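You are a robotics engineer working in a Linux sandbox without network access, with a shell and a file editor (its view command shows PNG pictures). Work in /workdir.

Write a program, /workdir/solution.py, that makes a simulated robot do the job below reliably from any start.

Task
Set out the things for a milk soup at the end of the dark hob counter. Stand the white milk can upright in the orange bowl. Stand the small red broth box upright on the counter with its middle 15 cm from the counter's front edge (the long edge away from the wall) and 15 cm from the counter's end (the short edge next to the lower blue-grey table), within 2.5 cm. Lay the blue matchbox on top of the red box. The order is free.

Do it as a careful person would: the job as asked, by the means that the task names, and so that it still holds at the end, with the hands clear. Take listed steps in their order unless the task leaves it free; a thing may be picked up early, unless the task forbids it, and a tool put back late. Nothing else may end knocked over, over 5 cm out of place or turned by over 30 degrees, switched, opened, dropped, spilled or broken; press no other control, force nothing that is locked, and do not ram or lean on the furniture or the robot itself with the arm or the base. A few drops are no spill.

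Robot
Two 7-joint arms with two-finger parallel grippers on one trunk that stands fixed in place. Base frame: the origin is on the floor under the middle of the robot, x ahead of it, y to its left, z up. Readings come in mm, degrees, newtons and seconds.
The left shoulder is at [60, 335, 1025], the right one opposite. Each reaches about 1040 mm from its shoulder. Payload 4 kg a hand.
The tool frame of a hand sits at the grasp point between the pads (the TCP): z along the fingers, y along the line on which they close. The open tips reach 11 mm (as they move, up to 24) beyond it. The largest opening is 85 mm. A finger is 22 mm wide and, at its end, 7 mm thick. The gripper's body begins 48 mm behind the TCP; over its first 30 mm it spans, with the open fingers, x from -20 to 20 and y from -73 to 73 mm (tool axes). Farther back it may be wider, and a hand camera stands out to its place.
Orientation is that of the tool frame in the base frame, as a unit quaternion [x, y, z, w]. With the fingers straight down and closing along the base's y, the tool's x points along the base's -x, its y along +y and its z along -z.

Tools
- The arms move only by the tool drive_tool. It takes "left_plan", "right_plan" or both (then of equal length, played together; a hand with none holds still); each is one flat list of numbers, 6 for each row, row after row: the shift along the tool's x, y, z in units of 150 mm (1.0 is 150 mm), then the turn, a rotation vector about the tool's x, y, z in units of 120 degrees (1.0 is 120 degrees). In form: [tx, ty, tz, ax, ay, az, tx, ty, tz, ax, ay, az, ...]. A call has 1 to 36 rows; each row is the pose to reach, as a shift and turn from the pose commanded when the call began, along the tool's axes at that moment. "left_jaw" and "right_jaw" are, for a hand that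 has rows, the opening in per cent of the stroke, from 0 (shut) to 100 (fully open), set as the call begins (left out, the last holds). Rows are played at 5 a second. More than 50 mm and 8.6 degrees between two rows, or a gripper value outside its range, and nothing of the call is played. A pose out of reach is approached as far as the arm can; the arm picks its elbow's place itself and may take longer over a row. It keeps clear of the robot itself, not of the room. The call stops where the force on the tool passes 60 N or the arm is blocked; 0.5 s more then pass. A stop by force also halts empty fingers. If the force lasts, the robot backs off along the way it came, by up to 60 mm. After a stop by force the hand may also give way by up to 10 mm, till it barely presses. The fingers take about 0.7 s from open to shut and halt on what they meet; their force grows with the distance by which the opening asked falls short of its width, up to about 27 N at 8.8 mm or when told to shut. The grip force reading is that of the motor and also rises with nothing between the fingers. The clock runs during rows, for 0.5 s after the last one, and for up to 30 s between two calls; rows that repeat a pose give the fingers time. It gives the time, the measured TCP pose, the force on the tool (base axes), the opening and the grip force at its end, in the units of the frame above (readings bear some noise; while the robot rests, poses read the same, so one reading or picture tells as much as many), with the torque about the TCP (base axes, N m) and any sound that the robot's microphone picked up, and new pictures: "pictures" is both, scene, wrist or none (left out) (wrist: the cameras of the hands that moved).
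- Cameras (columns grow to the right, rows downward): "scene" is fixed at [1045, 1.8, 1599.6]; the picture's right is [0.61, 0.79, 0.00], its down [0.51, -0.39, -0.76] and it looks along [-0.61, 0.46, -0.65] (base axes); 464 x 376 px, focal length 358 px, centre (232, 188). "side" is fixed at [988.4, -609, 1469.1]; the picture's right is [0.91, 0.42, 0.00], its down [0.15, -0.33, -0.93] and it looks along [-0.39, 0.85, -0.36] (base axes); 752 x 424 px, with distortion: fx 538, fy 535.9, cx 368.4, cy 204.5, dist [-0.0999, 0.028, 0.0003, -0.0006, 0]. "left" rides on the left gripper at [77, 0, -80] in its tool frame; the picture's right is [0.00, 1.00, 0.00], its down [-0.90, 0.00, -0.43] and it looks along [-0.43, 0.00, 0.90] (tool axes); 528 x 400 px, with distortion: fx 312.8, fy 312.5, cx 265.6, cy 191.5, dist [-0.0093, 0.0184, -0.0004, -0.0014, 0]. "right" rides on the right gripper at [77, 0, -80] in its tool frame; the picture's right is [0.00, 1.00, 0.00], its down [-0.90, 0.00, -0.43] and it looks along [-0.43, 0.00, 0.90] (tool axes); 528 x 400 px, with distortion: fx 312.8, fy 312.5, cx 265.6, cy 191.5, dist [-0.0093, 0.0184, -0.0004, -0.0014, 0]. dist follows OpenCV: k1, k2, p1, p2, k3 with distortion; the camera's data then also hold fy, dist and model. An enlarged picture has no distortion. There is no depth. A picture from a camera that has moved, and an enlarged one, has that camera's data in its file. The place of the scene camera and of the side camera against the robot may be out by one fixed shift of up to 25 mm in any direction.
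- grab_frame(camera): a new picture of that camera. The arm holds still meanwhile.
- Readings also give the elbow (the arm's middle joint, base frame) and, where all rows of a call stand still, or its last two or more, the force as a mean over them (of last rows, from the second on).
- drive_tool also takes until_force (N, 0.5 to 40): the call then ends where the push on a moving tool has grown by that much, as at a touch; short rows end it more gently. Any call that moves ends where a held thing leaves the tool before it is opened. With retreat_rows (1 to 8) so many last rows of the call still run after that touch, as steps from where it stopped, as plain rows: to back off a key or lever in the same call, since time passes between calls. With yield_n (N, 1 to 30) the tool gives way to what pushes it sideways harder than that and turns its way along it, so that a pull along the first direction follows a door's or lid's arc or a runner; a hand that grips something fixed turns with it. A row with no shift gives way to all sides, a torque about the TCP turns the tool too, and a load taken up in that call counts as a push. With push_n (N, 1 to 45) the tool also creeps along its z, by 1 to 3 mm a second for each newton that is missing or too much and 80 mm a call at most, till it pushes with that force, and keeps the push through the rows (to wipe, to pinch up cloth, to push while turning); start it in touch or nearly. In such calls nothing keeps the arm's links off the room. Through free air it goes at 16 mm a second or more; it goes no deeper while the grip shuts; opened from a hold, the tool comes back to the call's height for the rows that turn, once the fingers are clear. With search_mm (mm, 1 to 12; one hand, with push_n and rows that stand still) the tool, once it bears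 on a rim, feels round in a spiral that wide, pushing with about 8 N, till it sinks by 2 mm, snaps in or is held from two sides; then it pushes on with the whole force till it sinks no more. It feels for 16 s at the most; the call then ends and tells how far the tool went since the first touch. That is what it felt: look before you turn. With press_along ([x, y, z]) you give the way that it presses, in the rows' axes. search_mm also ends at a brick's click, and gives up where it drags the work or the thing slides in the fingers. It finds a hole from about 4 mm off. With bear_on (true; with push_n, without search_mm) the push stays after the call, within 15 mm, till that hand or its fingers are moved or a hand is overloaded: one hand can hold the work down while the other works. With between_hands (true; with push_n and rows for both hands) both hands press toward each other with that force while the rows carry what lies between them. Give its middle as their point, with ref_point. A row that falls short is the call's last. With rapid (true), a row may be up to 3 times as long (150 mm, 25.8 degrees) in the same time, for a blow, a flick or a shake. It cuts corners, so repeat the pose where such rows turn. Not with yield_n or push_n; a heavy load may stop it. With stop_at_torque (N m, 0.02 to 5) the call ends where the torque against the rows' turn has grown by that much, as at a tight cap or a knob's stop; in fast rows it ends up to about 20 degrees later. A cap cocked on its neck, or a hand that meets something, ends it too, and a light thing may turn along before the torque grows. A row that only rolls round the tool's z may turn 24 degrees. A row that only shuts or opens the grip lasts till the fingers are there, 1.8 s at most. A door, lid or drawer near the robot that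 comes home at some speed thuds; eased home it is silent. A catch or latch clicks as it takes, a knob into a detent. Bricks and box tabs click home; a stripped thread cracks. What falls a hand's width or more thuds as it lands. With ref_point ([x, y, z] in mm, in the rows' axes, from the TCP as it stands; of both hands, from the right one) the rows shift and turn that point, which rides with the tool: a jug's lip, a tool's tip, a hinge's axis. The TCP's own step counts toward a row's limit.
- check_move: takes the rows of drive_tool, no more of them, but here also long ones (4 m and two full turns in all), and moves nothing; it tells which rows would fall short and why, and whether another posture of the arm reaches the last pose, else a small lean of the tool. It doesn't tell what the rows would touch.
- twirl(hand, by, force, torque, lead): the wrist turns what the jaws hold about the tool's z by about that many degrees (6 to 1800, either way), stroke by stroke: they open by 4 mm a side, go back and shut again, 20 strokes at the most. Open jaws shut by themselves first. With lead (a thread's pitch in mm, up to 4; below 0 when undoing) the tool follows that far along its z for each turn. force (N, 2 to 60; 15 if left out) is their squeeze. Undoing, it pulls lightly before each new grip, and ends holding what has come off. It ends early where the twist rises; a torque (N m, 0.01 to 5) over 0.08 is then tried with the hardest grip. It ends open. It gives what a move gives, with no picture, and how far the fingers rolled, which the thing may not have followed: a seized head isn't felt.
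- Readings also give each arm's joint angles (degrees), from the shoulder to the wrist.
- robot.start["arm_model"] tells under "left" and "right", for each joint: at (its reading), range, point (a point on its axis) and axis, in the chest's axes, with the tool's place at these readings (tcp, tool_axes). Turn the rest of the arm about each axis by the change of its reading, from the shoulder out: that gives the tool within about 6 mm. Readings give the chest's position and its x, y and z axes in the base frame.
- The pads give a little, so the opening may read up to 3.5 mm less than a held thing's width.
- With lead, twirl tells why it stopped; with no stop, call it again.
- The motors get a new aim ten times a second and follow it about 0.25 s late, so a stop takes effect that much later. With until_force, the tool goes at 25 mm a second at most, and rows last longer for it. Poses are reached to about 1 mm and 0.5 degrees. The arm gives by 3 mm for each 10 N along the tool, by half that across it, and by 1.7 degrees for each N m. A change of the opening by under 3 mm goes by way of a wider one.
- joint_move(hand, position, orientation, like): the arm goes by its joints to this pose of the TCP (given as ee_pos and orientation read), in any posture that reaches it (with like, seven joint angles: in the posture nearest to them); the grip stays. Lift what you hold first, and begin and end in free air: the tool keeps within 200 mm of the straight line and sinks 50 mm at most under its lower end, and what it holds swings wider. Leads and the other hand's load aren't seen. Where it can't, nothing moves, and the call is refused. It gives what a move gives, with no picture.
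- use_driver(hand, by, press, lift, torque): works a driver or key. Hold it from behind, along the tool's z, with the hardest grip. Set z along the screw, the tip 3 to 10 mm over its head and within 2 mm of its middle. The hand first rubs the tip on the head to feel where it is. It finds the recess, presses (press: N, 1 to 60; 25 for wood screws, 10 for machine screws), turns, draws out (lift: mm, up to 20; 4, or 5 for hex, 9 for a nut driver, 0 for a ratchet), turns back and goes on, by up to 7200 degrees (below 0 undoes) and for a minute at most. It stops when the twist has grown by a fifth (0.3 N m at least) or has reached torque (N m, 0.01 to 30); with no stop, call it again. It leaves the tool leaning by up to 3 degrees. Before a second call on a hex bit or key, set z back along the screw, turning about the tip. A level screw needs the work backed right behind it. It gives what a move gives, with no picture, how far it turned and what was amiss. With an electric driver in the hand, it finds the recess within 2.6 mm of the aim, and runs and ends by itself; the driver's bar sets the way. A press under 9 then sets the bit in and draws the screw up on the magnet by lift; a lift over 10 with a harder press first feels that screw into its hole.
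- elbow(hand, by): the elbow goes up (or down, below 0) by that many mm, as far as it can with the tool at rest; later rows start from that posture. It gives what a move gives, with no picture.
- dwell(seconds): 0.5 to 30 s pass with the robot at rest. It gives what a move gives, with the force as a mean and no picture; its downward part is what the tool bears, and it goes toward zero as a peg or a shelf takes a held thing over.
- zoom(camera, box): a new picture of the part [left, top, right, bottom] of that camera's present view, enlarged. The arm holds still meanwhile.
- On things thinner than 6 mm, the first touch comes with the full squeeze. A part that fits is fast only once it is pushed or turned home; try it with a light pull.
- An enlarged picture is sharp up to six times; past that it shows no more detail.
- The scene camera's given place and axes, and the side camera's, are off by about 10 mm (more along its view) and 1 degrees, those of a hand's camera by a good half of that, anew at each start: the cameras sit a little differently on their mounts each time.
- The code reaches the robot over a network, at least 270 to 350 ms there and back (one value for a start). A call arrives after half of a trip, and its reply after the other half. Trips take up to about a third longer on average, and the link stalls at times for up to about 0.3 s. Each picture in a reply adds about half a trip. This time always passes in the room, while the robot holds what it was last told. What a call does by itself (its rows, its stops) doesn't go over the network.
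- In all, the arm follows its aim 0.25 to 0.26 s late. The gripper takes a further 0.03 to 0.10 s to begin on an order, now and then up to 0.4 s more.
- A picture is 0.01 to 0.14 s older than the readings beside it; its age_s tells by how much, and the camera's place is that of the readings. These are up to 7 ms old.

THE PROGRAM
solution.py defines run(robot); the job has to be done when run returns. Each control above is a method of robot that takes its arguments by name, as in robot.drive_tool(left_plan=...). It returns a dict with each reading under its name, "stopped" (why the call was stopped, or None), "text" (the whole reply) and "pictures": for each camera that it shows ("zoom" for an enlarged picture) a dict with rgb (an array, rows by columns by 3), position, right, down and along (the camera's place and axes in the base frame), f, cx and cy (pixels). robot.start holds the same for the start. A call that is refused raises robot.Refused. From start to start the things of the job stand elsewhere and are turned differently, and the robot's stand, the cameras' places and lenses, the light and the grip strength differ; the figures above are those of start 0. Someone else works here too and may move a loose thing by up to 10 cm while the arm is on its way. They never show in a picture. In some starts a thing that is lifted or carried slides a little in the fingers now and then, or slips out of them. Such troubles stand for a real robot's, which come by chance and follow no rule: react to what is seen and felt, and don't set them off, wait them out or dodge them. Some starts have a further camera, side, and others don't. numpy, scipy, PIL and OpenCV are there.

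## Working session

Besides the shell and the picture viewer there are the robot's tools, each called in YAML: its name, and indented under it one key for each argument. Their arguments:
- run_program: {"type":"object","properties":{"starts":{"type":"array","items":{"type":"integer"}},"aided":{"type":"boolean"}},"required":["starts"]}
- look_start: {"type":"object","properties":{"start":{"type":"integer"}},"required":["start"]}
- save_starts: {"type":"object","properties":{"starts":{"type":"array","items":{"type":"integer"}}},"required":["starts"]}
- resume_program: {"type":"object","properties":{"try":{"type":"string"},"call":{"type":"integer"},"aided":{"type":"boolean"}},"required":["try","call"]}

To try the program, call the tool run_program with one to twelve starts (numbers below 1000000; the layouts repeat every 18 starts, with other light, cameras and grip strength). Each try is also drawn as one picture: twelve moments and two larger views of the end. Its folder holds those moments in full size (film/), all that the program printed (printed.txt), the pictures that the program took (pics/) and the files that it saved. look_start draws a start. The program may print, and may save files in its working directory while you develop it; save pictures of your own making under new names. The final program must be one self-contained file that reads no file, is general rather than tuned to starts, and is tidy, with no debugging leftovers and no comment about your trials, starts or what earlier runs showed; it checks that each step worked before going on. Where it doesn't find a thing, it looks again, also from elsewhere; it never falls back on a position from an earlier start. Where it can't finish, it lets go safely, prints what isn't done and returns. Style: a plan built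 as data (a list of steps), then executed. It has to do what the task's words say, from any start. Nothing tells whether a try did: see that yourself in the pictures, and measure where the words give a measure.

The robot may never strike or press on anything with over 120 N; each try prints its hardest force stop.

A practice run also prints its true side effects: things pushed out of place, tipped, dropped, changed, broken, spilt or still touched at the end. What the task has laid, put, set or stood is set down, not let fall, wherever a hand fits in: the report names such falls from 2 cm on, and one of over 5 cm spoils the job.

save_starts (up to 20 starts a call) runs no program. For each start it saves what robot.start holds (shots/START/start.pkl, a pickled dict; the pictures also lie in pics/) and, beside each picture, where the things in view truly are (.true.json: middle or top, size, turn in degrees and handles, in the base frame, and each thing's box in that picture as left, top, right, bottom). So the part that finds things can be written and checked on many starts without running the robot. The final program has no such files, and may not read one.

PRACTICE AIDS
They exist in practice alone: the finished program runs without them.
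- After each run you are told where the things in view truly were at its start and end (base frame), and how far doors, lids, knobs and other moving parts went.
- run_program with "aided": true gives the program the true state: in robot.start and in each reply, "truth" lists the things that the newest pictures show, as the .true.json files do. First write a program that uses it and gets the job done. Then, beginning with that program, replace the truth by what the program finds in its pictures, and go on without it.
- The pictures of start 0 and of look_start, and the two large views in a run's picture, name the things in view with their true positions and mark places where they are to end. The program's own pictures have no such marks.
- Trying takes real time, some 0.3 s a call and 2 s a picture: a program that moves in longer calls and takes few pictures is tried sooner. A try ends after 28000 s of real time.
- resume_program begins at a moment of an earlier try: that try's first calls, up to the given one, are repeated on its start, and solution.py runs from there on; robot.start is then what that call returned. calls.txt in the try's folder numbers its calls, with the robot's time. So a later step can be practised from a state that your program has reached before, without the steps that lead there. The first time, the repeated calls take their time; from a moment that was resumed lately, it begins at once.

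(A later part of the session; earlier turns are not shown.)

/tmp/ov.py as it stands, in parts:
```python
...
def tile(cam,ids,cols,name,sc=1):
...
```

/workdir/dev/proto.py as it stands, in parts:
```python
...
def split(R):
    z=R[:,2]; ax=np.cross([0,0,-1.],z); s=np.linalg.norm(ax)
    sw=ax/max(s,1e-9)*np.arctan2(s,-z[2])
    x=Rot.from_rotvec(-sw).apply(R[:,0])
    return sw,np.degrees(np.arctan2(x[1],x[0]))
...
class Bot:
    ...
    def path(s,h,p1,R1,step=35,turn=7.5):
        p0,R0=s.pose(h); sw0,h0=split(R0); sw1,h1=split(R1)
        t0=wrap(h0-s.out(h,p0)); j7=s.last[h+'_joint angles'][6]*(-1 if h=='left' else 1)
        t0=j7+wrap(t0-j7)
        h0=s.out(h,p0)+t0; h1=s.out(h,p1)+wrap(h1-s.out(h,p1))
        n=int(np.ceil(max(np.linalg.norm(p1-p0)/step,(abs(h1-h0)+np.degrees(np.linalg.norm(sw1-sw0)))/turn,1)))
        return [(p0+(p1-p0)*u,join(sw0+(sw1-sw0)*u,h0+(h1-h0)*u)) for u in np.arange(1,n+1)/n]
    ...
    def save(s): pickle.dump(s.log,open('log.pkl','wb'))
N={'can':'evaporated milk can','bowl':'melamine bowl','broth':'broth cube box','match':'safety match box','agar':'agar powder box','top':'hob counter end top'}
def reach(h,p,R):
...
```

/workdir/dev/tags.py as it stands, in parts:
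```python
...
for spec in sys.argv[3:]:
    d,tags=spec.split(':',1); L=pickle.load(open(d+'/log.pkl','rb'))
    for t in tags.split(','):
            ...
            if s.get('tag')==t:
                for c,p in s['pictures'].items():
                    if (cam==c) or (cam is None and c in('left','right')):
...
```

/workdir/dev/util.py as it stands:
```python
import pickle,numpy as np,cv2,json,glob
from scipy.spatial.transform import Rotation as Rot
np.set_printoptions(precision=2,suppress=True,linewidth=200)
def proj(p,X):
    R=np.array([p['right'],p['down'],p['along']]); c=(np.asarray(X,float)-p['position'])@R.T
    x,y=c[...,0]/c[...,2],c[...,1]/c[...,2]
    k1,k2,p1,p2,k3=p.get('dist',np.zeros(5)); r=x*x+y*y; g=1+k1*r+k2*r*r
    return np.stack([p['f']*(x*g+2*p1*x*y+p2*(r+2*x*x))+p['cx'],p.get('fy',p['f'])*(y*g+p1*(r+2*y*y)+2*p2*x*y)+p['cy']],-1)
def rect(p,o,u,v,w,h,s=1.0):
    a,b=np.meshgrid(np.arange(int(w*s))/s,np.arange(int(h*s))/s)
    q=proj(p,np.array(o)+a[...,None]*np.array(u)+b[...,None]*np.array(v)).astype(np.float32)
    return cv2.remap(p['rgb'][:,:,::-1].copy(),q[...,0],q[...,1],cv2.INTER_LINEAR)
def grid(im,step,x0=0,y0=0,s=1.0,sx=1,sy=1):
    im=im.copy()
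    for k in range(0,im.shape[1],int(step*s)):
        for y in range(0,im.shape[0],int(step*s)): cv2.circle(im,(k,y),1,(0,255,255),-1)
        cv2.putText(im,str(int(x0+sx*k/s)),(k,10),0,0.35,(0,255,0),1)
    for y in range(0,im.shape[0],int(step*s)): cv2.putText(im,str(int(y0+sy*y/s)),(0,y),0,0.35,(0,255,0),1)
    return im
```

View /tmp/t.png

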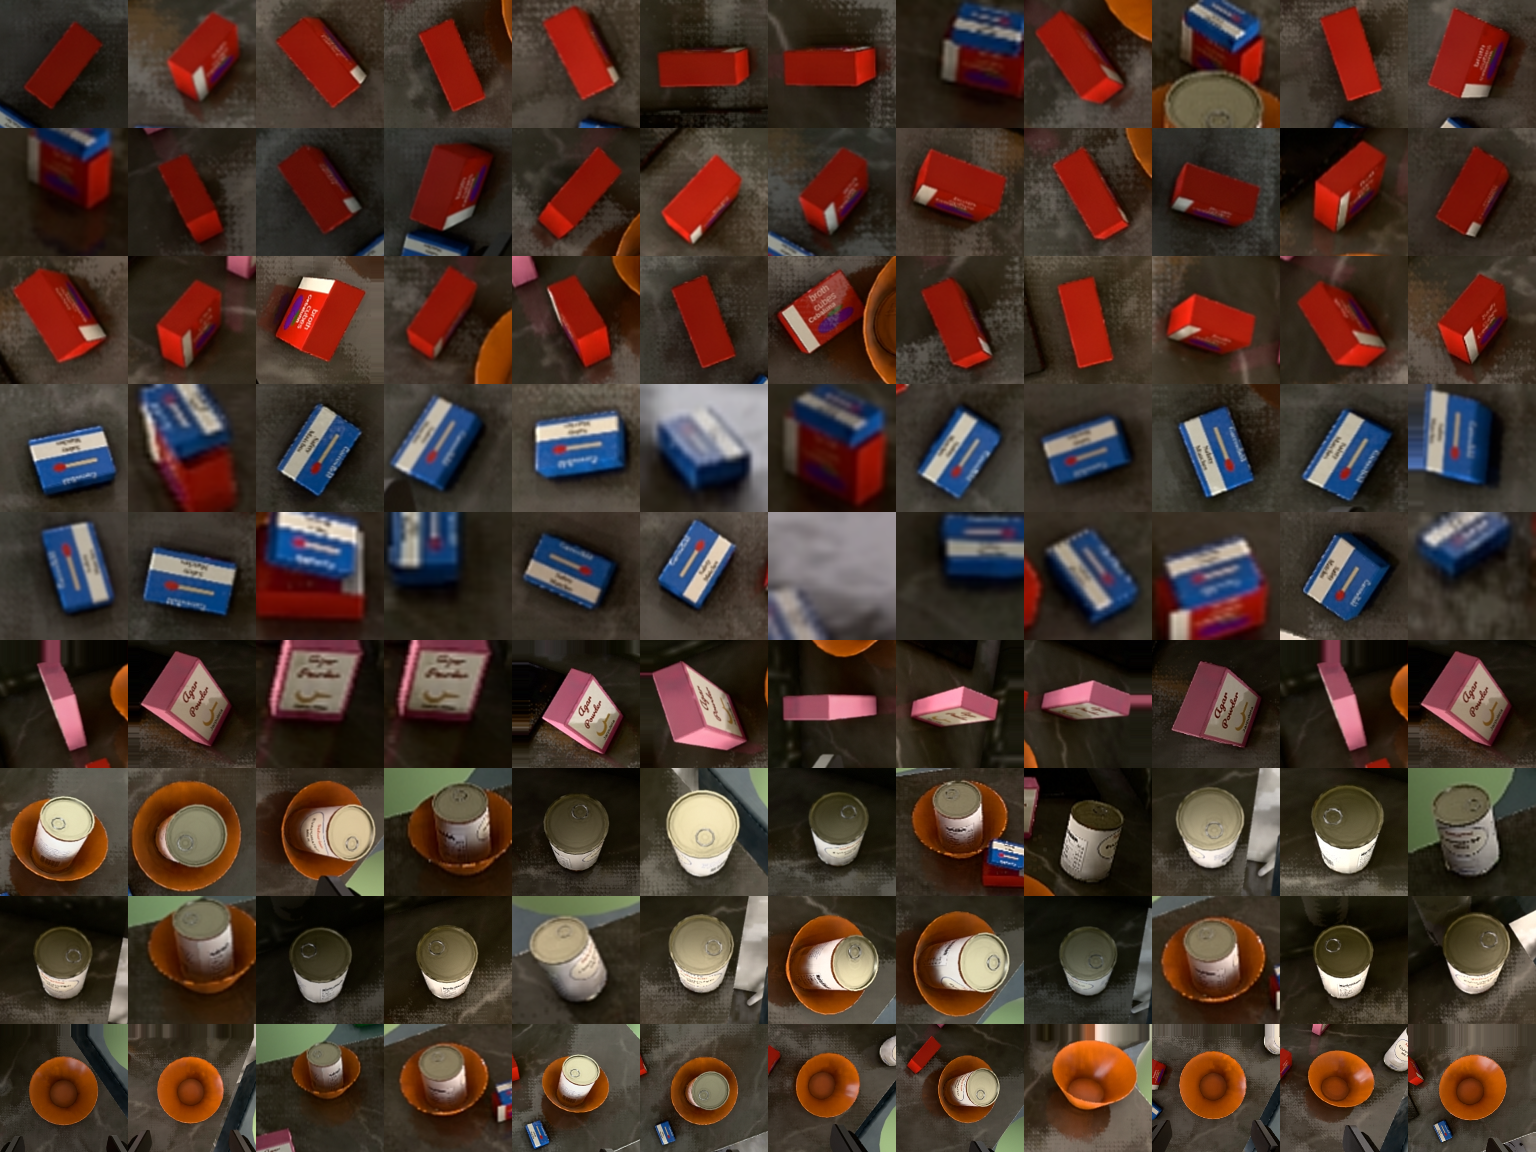

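```bash
cd /workdir; cat > /tmp/a.py <<'E'
import sys; sys.path.insert(0,'/workdir/dev')
from util import *
N={'melamine bowl':'bowl','broth cube box':'broth','safety match box':'match','agar powder box':'agar'}
def corners(t):
    h=np.array(t['size'])/2; R=Rot.from_euler('z',t['yaw'],degrees=True).as_matrix()
    if 'bowl' in t['name']:
        a=np.linspace(0,6.28,24); return np.vstack([np.c_[r*np.cos(a),r*np.sin(a),0*a+z] for r,z in((75,31),(38,-31))])+t['centre']
    return np.array([[a,b,c] for a in(-1,1) for b in(-1,1) for c in(-1,1)])*h@R.T+t['centre']
D={k:([],[]) for k in N.values()}
for d in sorted(glob.glob('runs/00[45]_start*')):
    for s in pickle.load(open(d+'/log.pkl','rb')):
        if s.get('tag','') not in('cal','corner','bowl','look can','look broth','look match','pre broth','pre match'): continue
        for c,p in s['pictures'].items():
            hsv=cv2.cvtColor(p['rgb'].astype(np.float32)/255,cv2.COLOR_RGB2HSV); hsv[...,0]=(hsv[...,0]+60)%360-60
            M={}
            for t in s['truth']:
                if t['name'] in N:
                    m=np.zeros((400,528),np.uint8); cv2.fillConvexPoly(m,cv2.convexHull(proj(p,corners(t)).astype(np.int32)),1); M[N[t['name']]]=m
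            allm=cv2.dilate(np.max(list(M.values()),0),np.ones((35,35))) if M else 0
            for k,m in M.items():
                i=cv2.erode(m,np.ones((15,15)))>0; o=(cv2.dilate(m,np.ones((91,91)))>0)&(allm==0); i[240:]=0;o[240:]=0
                D[k][0].append(hsv[i][::7]);D[k][1].append(hsv[o][::7])
ims=[]
for k,(a,b) in D.items():
    a=np.vstack(a);b=np.vstack(b); col=[]
    hr=(170,260) if k=='match' else (-45,45)
    for j,(rx,ix) in enumerate(((hr,0),((0,1),2))):
        im=np.zeros((100,90,3))
        for ch,x in ((1,a),(2,b)):
            if ix==2: x=x[(x[:,0]>hr[0])&(x[:,0]<hr[1])]
            H=np.histogram2d(x[:,1],x[:,ix],[100,90],[(0,1.0001),rx])[0]; im[...,ch]=np.log1p(H)/np.log1p(H.max())*255
        im=cv2.resize(im.astype(np.uint8),None,fx=4,fy=4,interpolation=0)
        for g in range(0,10): cv2.putText(im,str(g/10),(0,g*40+4),0,.35,(255,255,255)); cv2.putText(im,'%.2g'%(rx[0]+(rx[1]-rx[0])*g/9) if ix else '%d'%(rx[0]+10*g),(g*40,396),0,.35,(255,255,255))
        cv2.putText(im,k,(150,15),0,.5,(255,255,255)); col.append(im)
    ims.append(np.vstack(col))
cv2.imwrite('/tmp/t.png',np.hstack(ims)); print('ok')
E
python3 /tmp/a.py
```

```text
ok/tmp/a.py:18: RuntimeWarning: invalid value encountered in cast
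  m=np.zeros((400,528),np.uint8); cv2.fillConvexPoly(m,cv2.convexHull(proj(p,corners(t)).astype(np.int32)),1); M[N[t['name']]]=m
/tmp/a.py:31: RuntimeWarning: invalid value encountered in divide
  H=np.histogram2d(x[:,1],x[:,ix],[100,90],[(0,1.0001),rx])[0]; im[...,ch]=np.log1p(H)/np.log1p(H.max())*255
/tmp/a.py:32: RuntimeWarning: invalid value encountered in cast
  im=cv2.resize(im.astype(np.uint8),None,fx=4,fy=4,interpolation=0)
```

View /tmp/t.png

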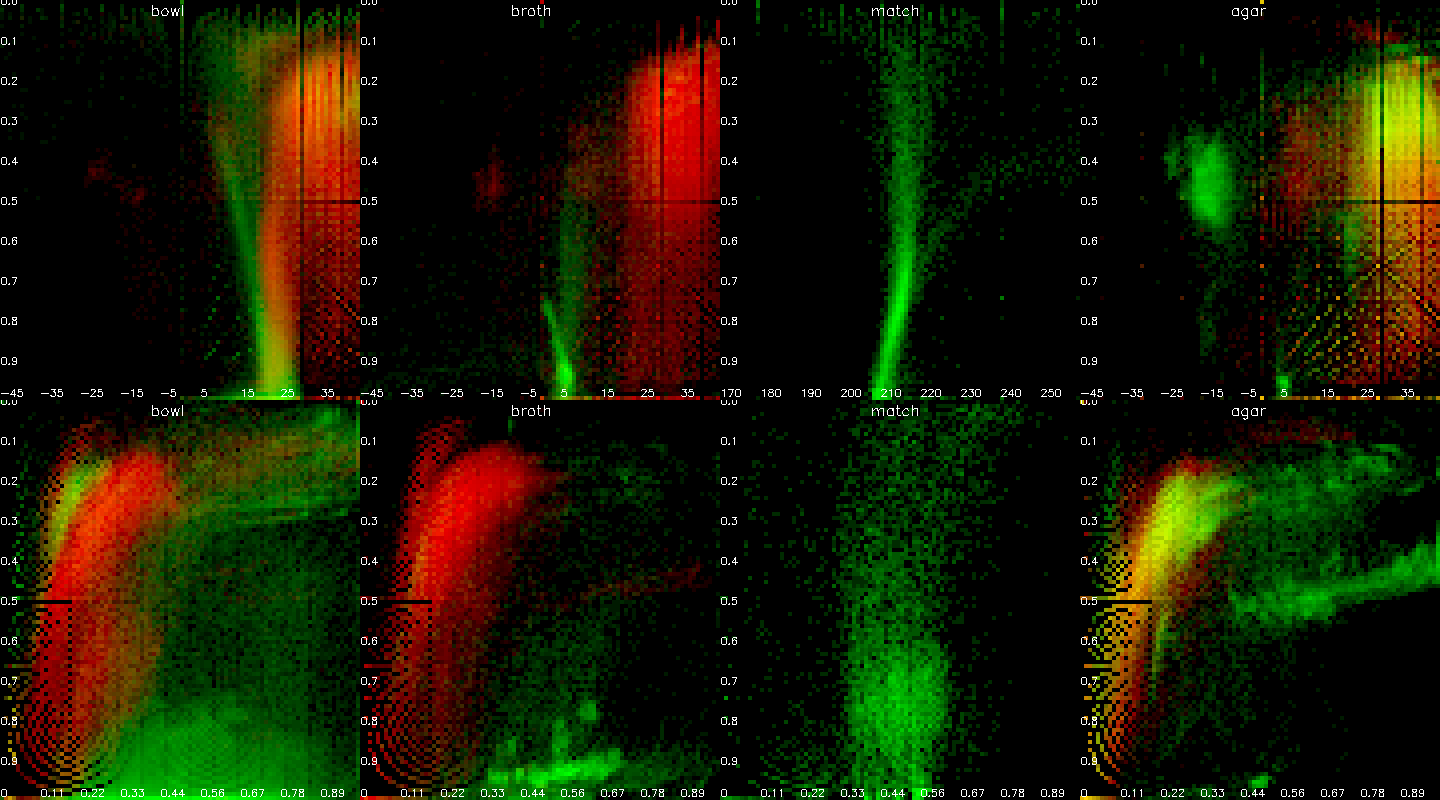

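```bash
mkdir -p /workdir/dev/parts; cd /workdir/dev/parts; cat > 1_head.py <<'E'
"""Sets out the things for a milk soup: can in the bowl, broth box on its spot, matchbox on top.

Lengths are in mm and angles in degrees. A pose is a 4 x 4 matrix in the base frame.
The counter's own frame sits in its front corner, with x toward the wall and y along the
front edge, away from the end.
"""
import itertools
from collections import namedtuple
from functools import lru_cache

import cv2
import numpy as np
from scipy import ndimage
from scipy.optimize import least_squares
from scipy.spatial.transform import Rotation

# ---------------------------------------------------------------- the job and the things

SPOT = (150.0, 150.0)  # the broth box's middle, from the front edge and from the end

PLAN = [
    ("clear_hands",),
    ("find_things",),
    ("find_corner",),
    ("put", "can", "bowl"),
    ("put", "broth", "spot"),
    ("put", "match", "broth"),
    ("clear_hands",),
]

# size: length, width and height. foot: a round thing's radius at its foot.
# colour: hue, its spread and the least saturation. tips: the axes it can tip over about.
Kind = namedtuple("Kind", "label size foot colour tips")
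KINDS = {
    "bowl": Kind("orange bowl", (150, 150, 62), 40, (23, 9, 0.62), ""),
    "broth": Kind("red broth box", (70, 30, 50), 0, (2, 9, 0.58), "xy"),
    "match": Kind("blue matchbox", (55, 36, 16), 0, (212, 14, 0.48), "x"),
    "agar": Kind("pink box", (75, 30, 100), 0, (340, 13, 0.28), ""),
    "can": Kind("white milk can", (74, 74, 100), 37, None, "y"),
}
BOWL_FLOOR = 4.0
USUAL_WORKTOP = 900.0  # only the first guess of a height that is then measured
COUNTER_DEPTH = 670.0
FREE_LENGTH = 460.0  # bare counter between the end and the hob
HOB_HEIGHT = 50.0

HANDS = ("left", "right")
UPPER_ARM, FOREARM, WRIST_TO_TCP = 420.8, 314.4, 309.5
STROKE = 85.0
UP = np.array([0.0, 0.0, 1.0])
FINGERS_DOWN = np.diag([1.0, -1.0, -1.0, 1.0])


class Setback(Exception):
    """An action did not work out; the step that asked for it may look again and retry."""


# ---------------------------------------------------------------- geometry

def shift(offset):
    offset = np.asarray(offset, float)
    pose = np.tile(np.eye(4), offset.shape[:-1] + (1, 1))
    pose[..., :3, 3] = offset
    return pose


def turn(axis, degrees):
    axis = np.eye(3)["xyz".index(axis)] if isinstance(axis, str) else axis
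    return swing(np.asarray(degrees, float)[..., None] * axis)


def swing(vector):
    """The pose that only turns, by a rotation vector in degrees."""
    pose = shift(np.zeros(np.shape(vector)))
    pose[..., :3, :3] = Rotation.from_rotvec(vector, degrees=True).as_matrix()
    return pose


def place(pose):
    return pose[..., :3, 3]


def attitude(pose):
    return shift(-place(pose)) @ pose


def carried(pose, points):
    """Points given in the frame of a pose (or of many), in the base frame."""
    return points @ np.swapaxes(pose[..., :3, :3], -1, -2) + place(pose)[..., None, :]


def seen_from(pose, points):
    return (points - place(pose)) @ pose[:3, :3]


def length(vector):
    return np.linalg.norm(vector, axis=-1)


def unit(vector):
    return vector / np.maximum(length(vector), 1e-9)[..., None]


def bearing(vector):
    return np.degrees(np.arctan2(vector[..., 1], vector[..., 0]))


def wrap(degrees):
    return (degrees + 180) % 360 - 180


def apart(a, b):
    """The distance and the angle between two poses."""
    cosine = (np.einsum("...ij,...ij", a[..., :3, :3], b[..., :3, :3]) - 1) / 2
    return length(place(a) - place(b)), np.degrees(np.arccos(np.clip(cosine, -1, 1)))


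def ramp(value, low, high):
    return np.clip((value - low) / (high - low), 0, 1)


def half_size(name):
    return np.array(KINDS[name].size) / 2


def half_height(name, pose):
    """How far a thing reaches below its middle when it is turned like this."""
    half, up = half_size(name), np.abs(pose[2, :3])
    if KINDS[name].foot:
        return half[2] * up[2] + half[0] * length(up[:2])
    return half @ up


def resting(name, pose, level):
    """The same pose, raised or lowered so that the thing rests at this level."""
    return shift(UP * (level + half_height(name, pose) - pose[2, 3])) @ pose


def rest_attitudes(name):
    return [np.eye(4)] + [turn(axis, 90) for axis in KINDS[name].tips]


@lru_cache
def rings(name):
    """The corners of a thing's bottom and top, anticlockwise."""
    half, foot = half_size(name), KINDS[name].foot
    if not foot:
        corners = np.array([[1, 1, 0], [-1, 1, 0], [-1, -1, 0], [1, -1, 0]]) * half
        return corners - UP * half, corners + UP * half
    circle = turn("z", np.arange(0, 360, 10))[:, :3, 0]
    return circle * foot - UP * half, circle * half + UP * half


def block(low, high, spacing):
    """Points on the faces of a box."""
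    axes = [np.linspace(a, b, int(np.ceil(abs(b - a) / spacing)) + 1) for a, b in zip(low, high)]
    points = np.array(list(itertools.product(*axes)))
    return points[(np.isclose(points, low) | np.isclose(points, high)).any(1)]


@lru_cache
def skin(name):
    """Points on a thing's surface."""
    half = half_size(name)
    if not KINDS[name].foot:
        return block(-half, half, 8)
    low, high = rings(name)
    layers = list(np.linspace(low, high, 12))
    if name == "can":
        layers += [ring * (part, part, 1) for ring in (low, high) for part in (0.2, 0.45, 0.72)]
    return np.vstack(layers)


def distance_to(name, pose, points):
    """Signed distance from points to a thing, with the bowl taken as solid."""
    half, foot = half_size(name), KINDS[name].foot
    local = seen_from(pose, points)
    if foot:
        radius, height = length(local[..., :2]), local[..., 2]
        excess = np.stack([radius - half[0], np.abs(height) - half[2]], -1)
    else:
        excess = np.abs(local) - half
    distance = length(np.maximum(excess, 0)) + np.minimum(excess.max(-1), 0)
    if name == "bowl":
        slope = (half[0] - foot) / (2 * half[2])
        flank = (radius - half[0] - 3 + slope * (half[2] - height)) / np.hypot(1, slope)
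        distance = np.maximum(distance, flank)
    return distance


def finger_advance(gap):
    """How far the fingertips have moved forward from their fully open place."""
    return np.sqrt(57.15 ** 2 - (gap / 2 - 4.9) ** 2) - 43.0


@lru_cache
def finger_points(gap):
    y, z = gap / 2, finger_advance(gap)
    finger = np.vstack([
        block((-11, y, z - 3), (11, y + 7.5, z + 11), 7.5),
        block((-11, y, z - 27), (11, y + 13, z - 3), 8),
        block((-19, y + 1, z - 40), (19, y + 15, z - 28), 10),
        block((-15, y + 15, z - 48), (15, y + 31, z - 33), 8),
    ])
    link = block((-15, -6, 0), (15, 6, 0), 15)
    links = [link + p for p in np.linspace((0, y + 26, z - 48), (0, 55 + gap / 10, -68 - gap / 4), 5)]
    finger = np.vstack([finger] + links)
    return np.vstack([finger, finger * (1, -1, 1)])


@lru_cache
def hand_points(gap):
    """Points on the fingers, gripper body, wrist and cameras, in the tool frame."""
    circle = turn("z", np.arange(0, 360, 30))[:, :3, 0]
    return np.vstack([
        finger_points(gap),
        block((-20, -min(gap / 2, 30), -78), (20, min(gap / 2, 30), -48), 11),
        np.vstack([circle * 46 - UP * z for z in range(82, 311, 25)]),
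        block((-66, -20, -142), (-40, 20, -92), 20),
        block((58, -18, -125), (108, 18, -70), 19),
        block((40, -50, -195), (88, 50, -140), 28),
    ])

E
cat > 2_vision.py <<'E'

# ---------------------------------------------------------------- pictures

# match: how well the visible outline agrees with the picture. seen: the share that is visible.
Fit = namedtuple("Fit", "pose match seen score")
NOT_FOUND = Fit(None, 0.0, 0.0, -1.0)
GOOD_MATCH = 0.5
FLAT = np.eye(3)[:2]


class View:
    """One picture with its camera; `mounts` holds the corrections of the cameras' poses."""

    def __init__(self, camera, picture, mounts, robot_balls):
        self.camera, self.mounts, self.robot_balls = camera, mounts, robot_balls
        self.focal = picture["f"]
        self.lens = np.array([[self.focal, 0, picture["cx"]],
                              [0, picture.get("fy", self.focal), picture["cy"]], [0, 0, 1.0]])
        self.given = shift(picture["position"])
        self.given[:3, :3] = np.transpose([picture[k] for k in ("right", "down", "along")])
        distortion = np.array(picture.get("dist", np.zeros(5)), float)
        self.rgb = cv2.undistort(np.float32(picture["rgb"]) / 255, self.lens, distortion)
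        filled = cv2.undistort(np.ones(self.rgb.shape[:2], np.float32), self.lens, distortion)
        self.inside = ndimage.binary_erosion(filled > 0.99, iterations=3)
        self.logs = np.log(self.rgb + np.float32(0.04))
        self.cues = {}

    @property
    def pose(self):
        return corrected(self.given, self.mounts.get(self.camera, np.zeros(6)))

    def project(self, points, pose=None):
        """Pixels and depths of points in the base frame."""
        local = seen_from(self.pose if pose is None else pose, points)
        depth = np.maximum(local[..., 2], 1.0)
        return local[..., :2] / depth[..., None] * self.lens.diagonal()[:2] + self.lens[:2, 2], depth

    def on_level(self, pixel, level):
        pose = self.pose
        ray = pose[:3, :3] @ np.linalg.solve(self.lens, [*pixel, 1.0])
        return place(pose) + ray * (level - pose[2, 3]) / min(ray[2], -1e-3)

    def sample(self, image, pixels, how=cv2.INTER_LINEAR):
        pixels = np.float32(np.clip(pixels, -9, 9999))
        return cv2.remap(image, pixels[..., 0], pixels[..., 1], how, borderValue=0)

    def depth_map(self, things):
        """How near the robot or one of these things comes to the camera at each pixel."""
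        balls = [self.robot_balls] + [np.c_[carried(pose, skin(name)), np.full(len(skin(name)), 5)]
                                      for name, pose in things.items()]
        balls = np.vstack(balls)
        pixels, depth = self.project(balls[:, :3])
        nearest = np.full(self.inside.shape, 1e4, np.float32)
        for i in np.argsort(-depth):
            if depth[i] > 25 and np.abs(pixels[i]).max() < 2000:
                radius = int(self.focal * balls[i, 3] / depth[i] + 2)
                cv2.circle(nearest, (int(pixels[i, 0]), int(pixels[i, 1])), radius, depth[i], -1)
        return nearest * self.inside

    def cue(self, name, blur=0.0):
        """Per pixel: whiteness and either the thing's colour or, for the can, all colours."""
        if (name, blur) not in self.cues:
            if blur:
                layers = cv2.GaussianBlur(self.cue(name), (0, 0), blur)
            elif KINDS[name].colour is None:
                layers = np.dstack([self.logs.min(2), self.logs])
            else:
                hue, saturation, value = cv2.split(cv2.cvtColor(self.rgb, cv2.COLOR_RGB2HSV))
                own, spread, least = KINDS[name].colour
                colour = (ramp(np.abs(wrap(hue - own)), spread + 3, spread - 3)
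                          * ramp(saturation, least - 0.14, least + 0.14) * ramp(value, 0.12, 0.4))
                layers = np.dstack([self.logs.min(2), np.float32(colour)])
            self.cues[name, blur] = layers
        return self.cues[name, blur]


def corrected(camera_pose, mount):
    return camera_pose @ shift(mount[:3]) @ swing(mount[3:])


def outline(view, name, pose, count=96):
    """Points along a thing's outline, their outward normals in the picture, and which are on a lid."""
    low, high = rings(name)
    next_low, next_high = np.roll(low, -1, 0), np.roll(high, -1, 0)
    eye = seen_from(pose, place(view.pose))
    facing = np.sum(np.cross(next_low - low, high - low) * (eye - low), 1) > 0
    edges = [(a, b, False) for a, b in np.stack([low, high], 1)[facing != np.roll(facing, 1)]]
    for ring, following, shown in ((high, next_high, eye[2] > high[0, 2]), (low, next_low, eye[2] < low[0, 2])):
        lid = shown and name == "can"
        edges += [(a, b, lid) for a, b in np.stack([ring, following], 1)[(facing != shown) | lid]]
    starts, ends, on_lid = (np.array(column) for column in zip(*edges))
    first, last = (view.project(carried(pose, points))[0] for points in (starts, ends))
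    normals = unit(last - first) @ [[0, 1], [-1, 0]]
    normals *= np.sign(np.sum(normals * (first - view.project(place(pose))[0]), 1))[:, None]
    run = np.r_[0, np.cumsum(length(last - first) + 1e-6)]
    position = np.interp((np.arange(count) + 0.5) / count * run[-1], run, np.arange(len(run)))
    edge = position.astype(int)
    points = starts[edge] + (ends - starts)[edge] * (position - edge)[:, None]
    return points, normals[edge], on_lid[edge]


def best_nearby(view, name, pose, depth_map, grain, offsets, turns):
    """The best among the poses that differ from this one by an offset and a turn."""
    points, normals, on_lid = outline(view, name, pose)
    poses = (shift(place(pose) + offsets)[:, None] @ (turns @ attitude(pose))).reshape(-1, 4, 4)
    pixels, depth = view.project(carried(poses, points))
    blur = 2 ** (round(2 * np.log2(np.clip(grain * view.focal / np.median(depth), 1, 32))) / 2)
    cue = view.cue(name, 0.7 * blur)
    step = view.sample(cue, pixels - normals * 1.3 * blur) - view.sample(cue, pixels + normals * 1.3 * blur)
    paler = np.tanh(step[..., 0] / 0.6)
    if name == "can":
        contrast = np.where(on_lid, np.tanh(length(step[..., 1:]) / 0.7), paler)
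    else:
        contrast = step[..., 1] if name == "bowl" else np.maximum(step[..., 1], 0.6 * paler - 0.1)
    visible = view.sample(depth_map, pixels, cv2.INTER_NEAREST) > depth + 2
    scores = np.where(visible, contrast, 0.3).mean(1)
    scores -= 1e-5 * length(place(poses) - place(pose))
    best = scores.argmax()
    match = contrast[best, visible[best]].mean() if visible[best].any() else 0.0
    return Fit(poses[best], match, visible[best].mean(), scores[best])


def grid(directions, reach, step):
    steps = np.arange(-round(reach / step), round(reach / step) + 1) * step
    return np.array(list(itertools.product(steps, repeat=len(directions)))) @ directions


def refine(view, name, pose, depth_map, coarsest=4, directions=FLAT, axis=UP):
    """Moves a pose along these directions and about this axis until its outline fits best."""
    spins = KINDS[name].foot and abs(pose[:3, 2] @ axis) > 0.9
    angles = np.zeros(1) if spins else np.degrees(np.arange(-2, 3) / 2 / half_size(name).max())
    for grain in (g for g in (8, 4, 2, 1, 0.5) if g <= coarsest):
        for _ in range(4):
            fit = best_nearby(view, name, pose, depth_map, grain,
                              grid(directions, grain, grain / 2), turn(axis, angles * grain))
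            settled = np.allclose(fit.pose, pose)
            pose = fit.pose
            if settled:
                break
    return fit


def patches(view, name, level):
    """Where, on this level, the largest patches of a thing's colour lie."""
    mask = cv2.morphologyEx(np.uint8(view.cue(name)[..., 1] > 0.45), cv2.MORPH_CLOSE, np.ones((5, 5)))
    _, _, stats, centres = cv2.connectedComponentsWithStats(mask)
    found = []
    for area, centre in sorted(zip(stats[1:, cv2.CC_STAT_AREA], centres[1:].tolist()), reverse=True):
        point = view.on_level(centre, level)
        real_area = area * (view.project(point)[1] / view.focal) ** 2
        if area > 20 and 0.08 < real_area / np.prod(np.sort(KINDS[name].size)[1:]) < 3:
            found.append(point)
    return found


def search(view, name, seeds, depth_map, attitudes, span):
    """The best fit, in any of these attitudes, near any seed: a point on the level it rests on."""
    found = []
    for rank, rest in enumerate(attitudes):
        headings = [0] if KINDS[name].foot and rank == 0 else range(0, 180, 15)
        rough = [best_nearby(view, name, resting(name, shift(seed) @ turn("z", heading) @ rest, seed[2]),
                             depth_map, 6, grid(FLAT, span, 6), np.eye(4)[None])
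                 for seed in seeds for heading in headings]
        for fit in sorted(rough, key=lambda f: -f.score)[:4]:
            fit = refine(view, name, fit.pose, depth_map)
            found.append(fit._replace(score=fit.score - (0.04 if rank else 0)))
    return sorted(found, key=lambda f: -f.score)


def adjust(sightings, worktop):
    """Camera corrections, the counter's height and the landmarks' places that fit all sightings.

    A sighting is (view, landmark, height over the counter, pixel). Gives also each one's miss in mm.
    """
    cameras = sorted({view.camera for view, *_ in sightings})
    marks = {mark: view.on_level(pixel, worktop + height)[:2] for view, mark, height, pixel in sightings}
    spread = np.ravel([[6] * 3 + [0.6] * 3 if c in HANDS else [18] * 3 + [1.0] * 3 for c in cameras])

    def unpack(x):
        mounts = dict(zip(cameras, x[1:1 + len(spread)].reshape(-1, 6)))
        return mounts, x[0], dict(zip(marks, x[1 + len(spread):].reshape(-1, 2)))

    def misses(x):
        mounts, level, places = unpack(x)
        fixes = {camera: corrected(np.eye(4), mount) for camera, mount in mounts.items()}
        out = []
        for view, mark, height, pixel in sightings:
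            expected, depth = view.project(np.r_[places[mark], level + height], view.given @ fixes[view.camera])
            out.append((expected - pixel) * depth / view.focal)
        return np.array(out)

    def residuals(x):
        noise = np.array([0.7 if view.camera in HANDS else 2.0 for view, *_ in sightings])
        miss = misses(x) / noise[:, None]
        miss /= (1 + length(miss)[:, None] ** 2 / 4) ** 0.25
        return np.r_[miss.ravel(), x[1:1 + len(spread)] / spread, (x[0] - USUAL_WORKTOP) / 3]

    start = np.r_[worktop, np.zeros(len(spread)), np.ravel(list(marks.values()))]
    solved = least_squares(residuals, start, x_scale="jac", max_nfev=40).x
    return *unpack(solved), length(misses(solved))

E
cat > ../test_vision.py <<'E'
import sys,pickle,glob,time; import numpy as np
np.set_printoptions(precision=1,suppress=True,linewidth=200)
exec(open('/workdir/dev/parts/1_head.py').read()+open('/workdir/dev/parts/2_vision.py').read())
N={'evaporated milk can':'can','melamine bowl':'bowl','broth cube box':'broth','safety match box':'match','agar powder box':'agar'}
def tpose(t): return shift(t['centre'])@turn('z',t['yaw'])
def truth(s): return {N[t['name']]:tpose(t) for t in s['truth'] if t['name'] in N}
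def balls(s,camera):
    out=[]
    for h in HANDS:
        T=shift(s[h+'_ee_pos']); T[:3,:3]=Rotation.from_quat(s[h+'_orientation']).as_matrix(); gap=int(round(s[h+'_finger_gap']))
        if h==camera: p=carried(T,finger_points(gap)); out.append(np.c_[p,np.full(len(p),5)])
        else:
            p=carried(T,hand_points(gap)); out.append(np.c_[p,np.full(len(p),16)])
            sh=np.array([60,335 if h=='left' else -335,1025.]); W=place(T)-WRIST_TO_TCP*T[:3,2]; E=np.array(s[h+'_elbow'])
            p=np.vstack([np.linspace(sh,E,12),np.linspace(E,W,10),np.linspace(W,place(T)-110*T[:3,2],8)]); out.append(np.c_[p,np.full(len(p),55)])
    return np.vstack(out)
def views(d):
    L=pickle.load(open(d+'/log.pkl','rb')); mounts={}; out=[]; T={}
    for s in L:
        if 'left_ee_pos' in s: last=s
        T={**T,**truth(s)}
        for c,p in s['pictures'].items(): out.append((s.get('tag',''),c,p,last,dict(T)))
    return out,mounts
def mk(e,mounts): return View(e[1],e[2],mounts,balls(e[3],e[1]))
def calibrate(V,mounts):
    sight=[]; top=900.
    vs=[(mk(e,mounts),e[4]) for e in V if e[0]=='cal']
    for it in range(2):
        sight=[]
        for v,T in vs:
            for n in ('bowl','broth','match'):
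                dm=v.depth_map({k:p for k,p in T.items() if k!=n})
                f=refine(v,n,T[n],dm,8)
                if f.seen<.8 or f.match<.5: continue
                f=refine(v,n,f.pose,dm,2,np.vstack([FLAT,3*unit(place(f.pose)-place(v.pose))]))
                ref=half_size(n)[2]*(1 if n=='bowl' else 0)
                sight.append((v,(v.camera,n),half_size(n)[2]+ref,v.project(place(f.pose)+UP*ref)[0]))
        m,top,pl,miss=adjust(sight,top); mounts.update(m)
    return top,pl,miss,sight
if __name__=='__main__':
  for d in sorted(glob.glob('runs/00[45]_start*')):
    V,mounts=views(d); t=time.time()
    top,pl,miss,sight=calibrate(V,mounts); T=V[4][4]
    print(d[-7:],'top %.1f'%top,len(miss),'miss %.1f %.1f'%(miss.mean(),miss.max()),*[f'{k[0][0]}{k[1][:2]}{v-place(T[k[1]])[:2]}' for k,v in pl.items()],*mounts.values(),'%.1fs'%(time.time()-t))
E
cd /workdir; python3 dev/test_vision.py
```

```text
_start0 top 901.2 9 miss 0.3 0.6 lbr[0.2 1.1] lma[-1.1  0.7] lbo[ 0.5 -0.9] [-4.4  7.3  0.5 -0.2 -0.1 -0. ] 1.4s
start10 top 900.7 14 miss 0.2 0.6 rbr[-1.8 -1.1] rma[ 0.6 -1.1] rbo[-3.8  4.8] lbr[-1.1  0.8] lma[-2.1  2.3] [ 1.7 -0.7  0.4  0.2  0.2  0. ] [ 2.3 -2.8 -0.8  0.   0.2  0. ] 2.5s
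_start5 top 900.2 18 miss 0.3 0.6 rbr[2.1 0.4] rma[-0.9  1.1] lbo[-1.2  1. ] lbr[2.5 0.8] lma[-1.  4.] [ 0.4 -2.1 -2.1  0.1 -0.3 -0.1] [-4.7  2.1 -0.1 -0.2 -0.   0. ] 2.6s
_start1 top 900.6 8 miss 0.3 0.6 lbr[-0.1  2.2] lma[-3.   2.6] [-0.3 -0.5 -0.6  0.3 -0.1  0. ] 1.1s
start11 top 900.2 9 miss 0.3 0.5 rbo[-1.3  1.1] rbr[-1.2 -0.5] rma[-0.5 -0.8] [ 1.8  0.9  1.4 -0.1 -0.4 -0. ] 1.1s
start12 top 901.8 9 miss 0.2 0.4 lbr[ 0.1 -0.3] lma[ 0.8 -0.9] lbo[-0.9  3.7] [-0.6 -6.1 -1.4  0.2  0.3 -0. ] 1.2s
start13 top 899.6 9 miss 0.4 0.7 rbo[-2.5  0.9] rbr[-0.8 -1. ] rma[ 0.  -0.2] [ 2.5  7.7 -1.5 -0.4  0.6  0. ] 1.2s
start14 top 900.0 17 miss 0.3 0.7 rbo[-0.1  3.5] rbr[-1.2  0. ] rma[ 0.4 -0.2] lbr[0.8 0.8] lma[-2.5  2.4] [-8.6  2.5  0.7  0.1 -0.5 -0.1] [-2.8 -4.4 -3.3  0.3 -0.2  0.1] 2.4s
_start2 top 899.9 18 miss 0.4 1.7 rbo[-1.7  1.3] rbr[-0.9 -0.2] rma[-1.4 -0.2] lbr[0.9 0.3] lma[-0.9 -0.5] [ 1.5 -1.5  0.3  0.2 -0.  -0. ] [-6.1  1.5  0.9 -0.8 -0.8 -0. ] 2.5s
_start3 top 898.1 8 miss 0.4 0.6 rbr[ 0.2 -1.4] rma[ 2.1 -1.3] rbo[-1.3  2.6] [-2.2  0.6 -0.4 -0.1  0.4  0.1] 1.3s
_start4 top 900.0 8 miss 0.4 1.3 lbr[-0.4 -0.6] lma[-1.4 -0.9] lbo[-1.  -0.7] [ 4.9 -0.8 -0.5  0.3 -0.2  0. ] 1.1s
_start6 top 900.4 16 miss 0.3 0.7 rbr[0.4 1. ] rma[-2.5  2.5] lbr[-1.5 -1. ] lma[-0.1 -0.6] [-3.3 -2.5 -0.4 -0.  -0.3 -0. ] [ 2.9  2.1  2.1 -0.3 -0.2  0. ] 2.5s
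_start7 top 901.0 6 miss 0.3 0.6 rbr[ 1.4 -2.1] rma[2.  1.7] rbo[-6.5 -1.5] [ 1.8  0.1 -0.3  0.1  0.  -0. ] 1.1s
_start8 top 901.4 13 miss 0.3 0.9 rbr[0.7 0.7] rma[-2.5  1.5] lbr[ 0.  -0.2] lma[-3.3 -1.3] lbo[ 0.3 -0.4] [ 0.8  0.4  1.3  0.4 -0.6  0. ] [4.1 5.5 1.3 0.  0.3 0. ] 2.3s
_start9 top 900.0 7 miss 0.2 0.5 lbr[-1.7  0.4] lma[-2.1  0. ] [ 1.8 -4.9  0.1  0.1 -0.2 -0. ] 1.2s
```

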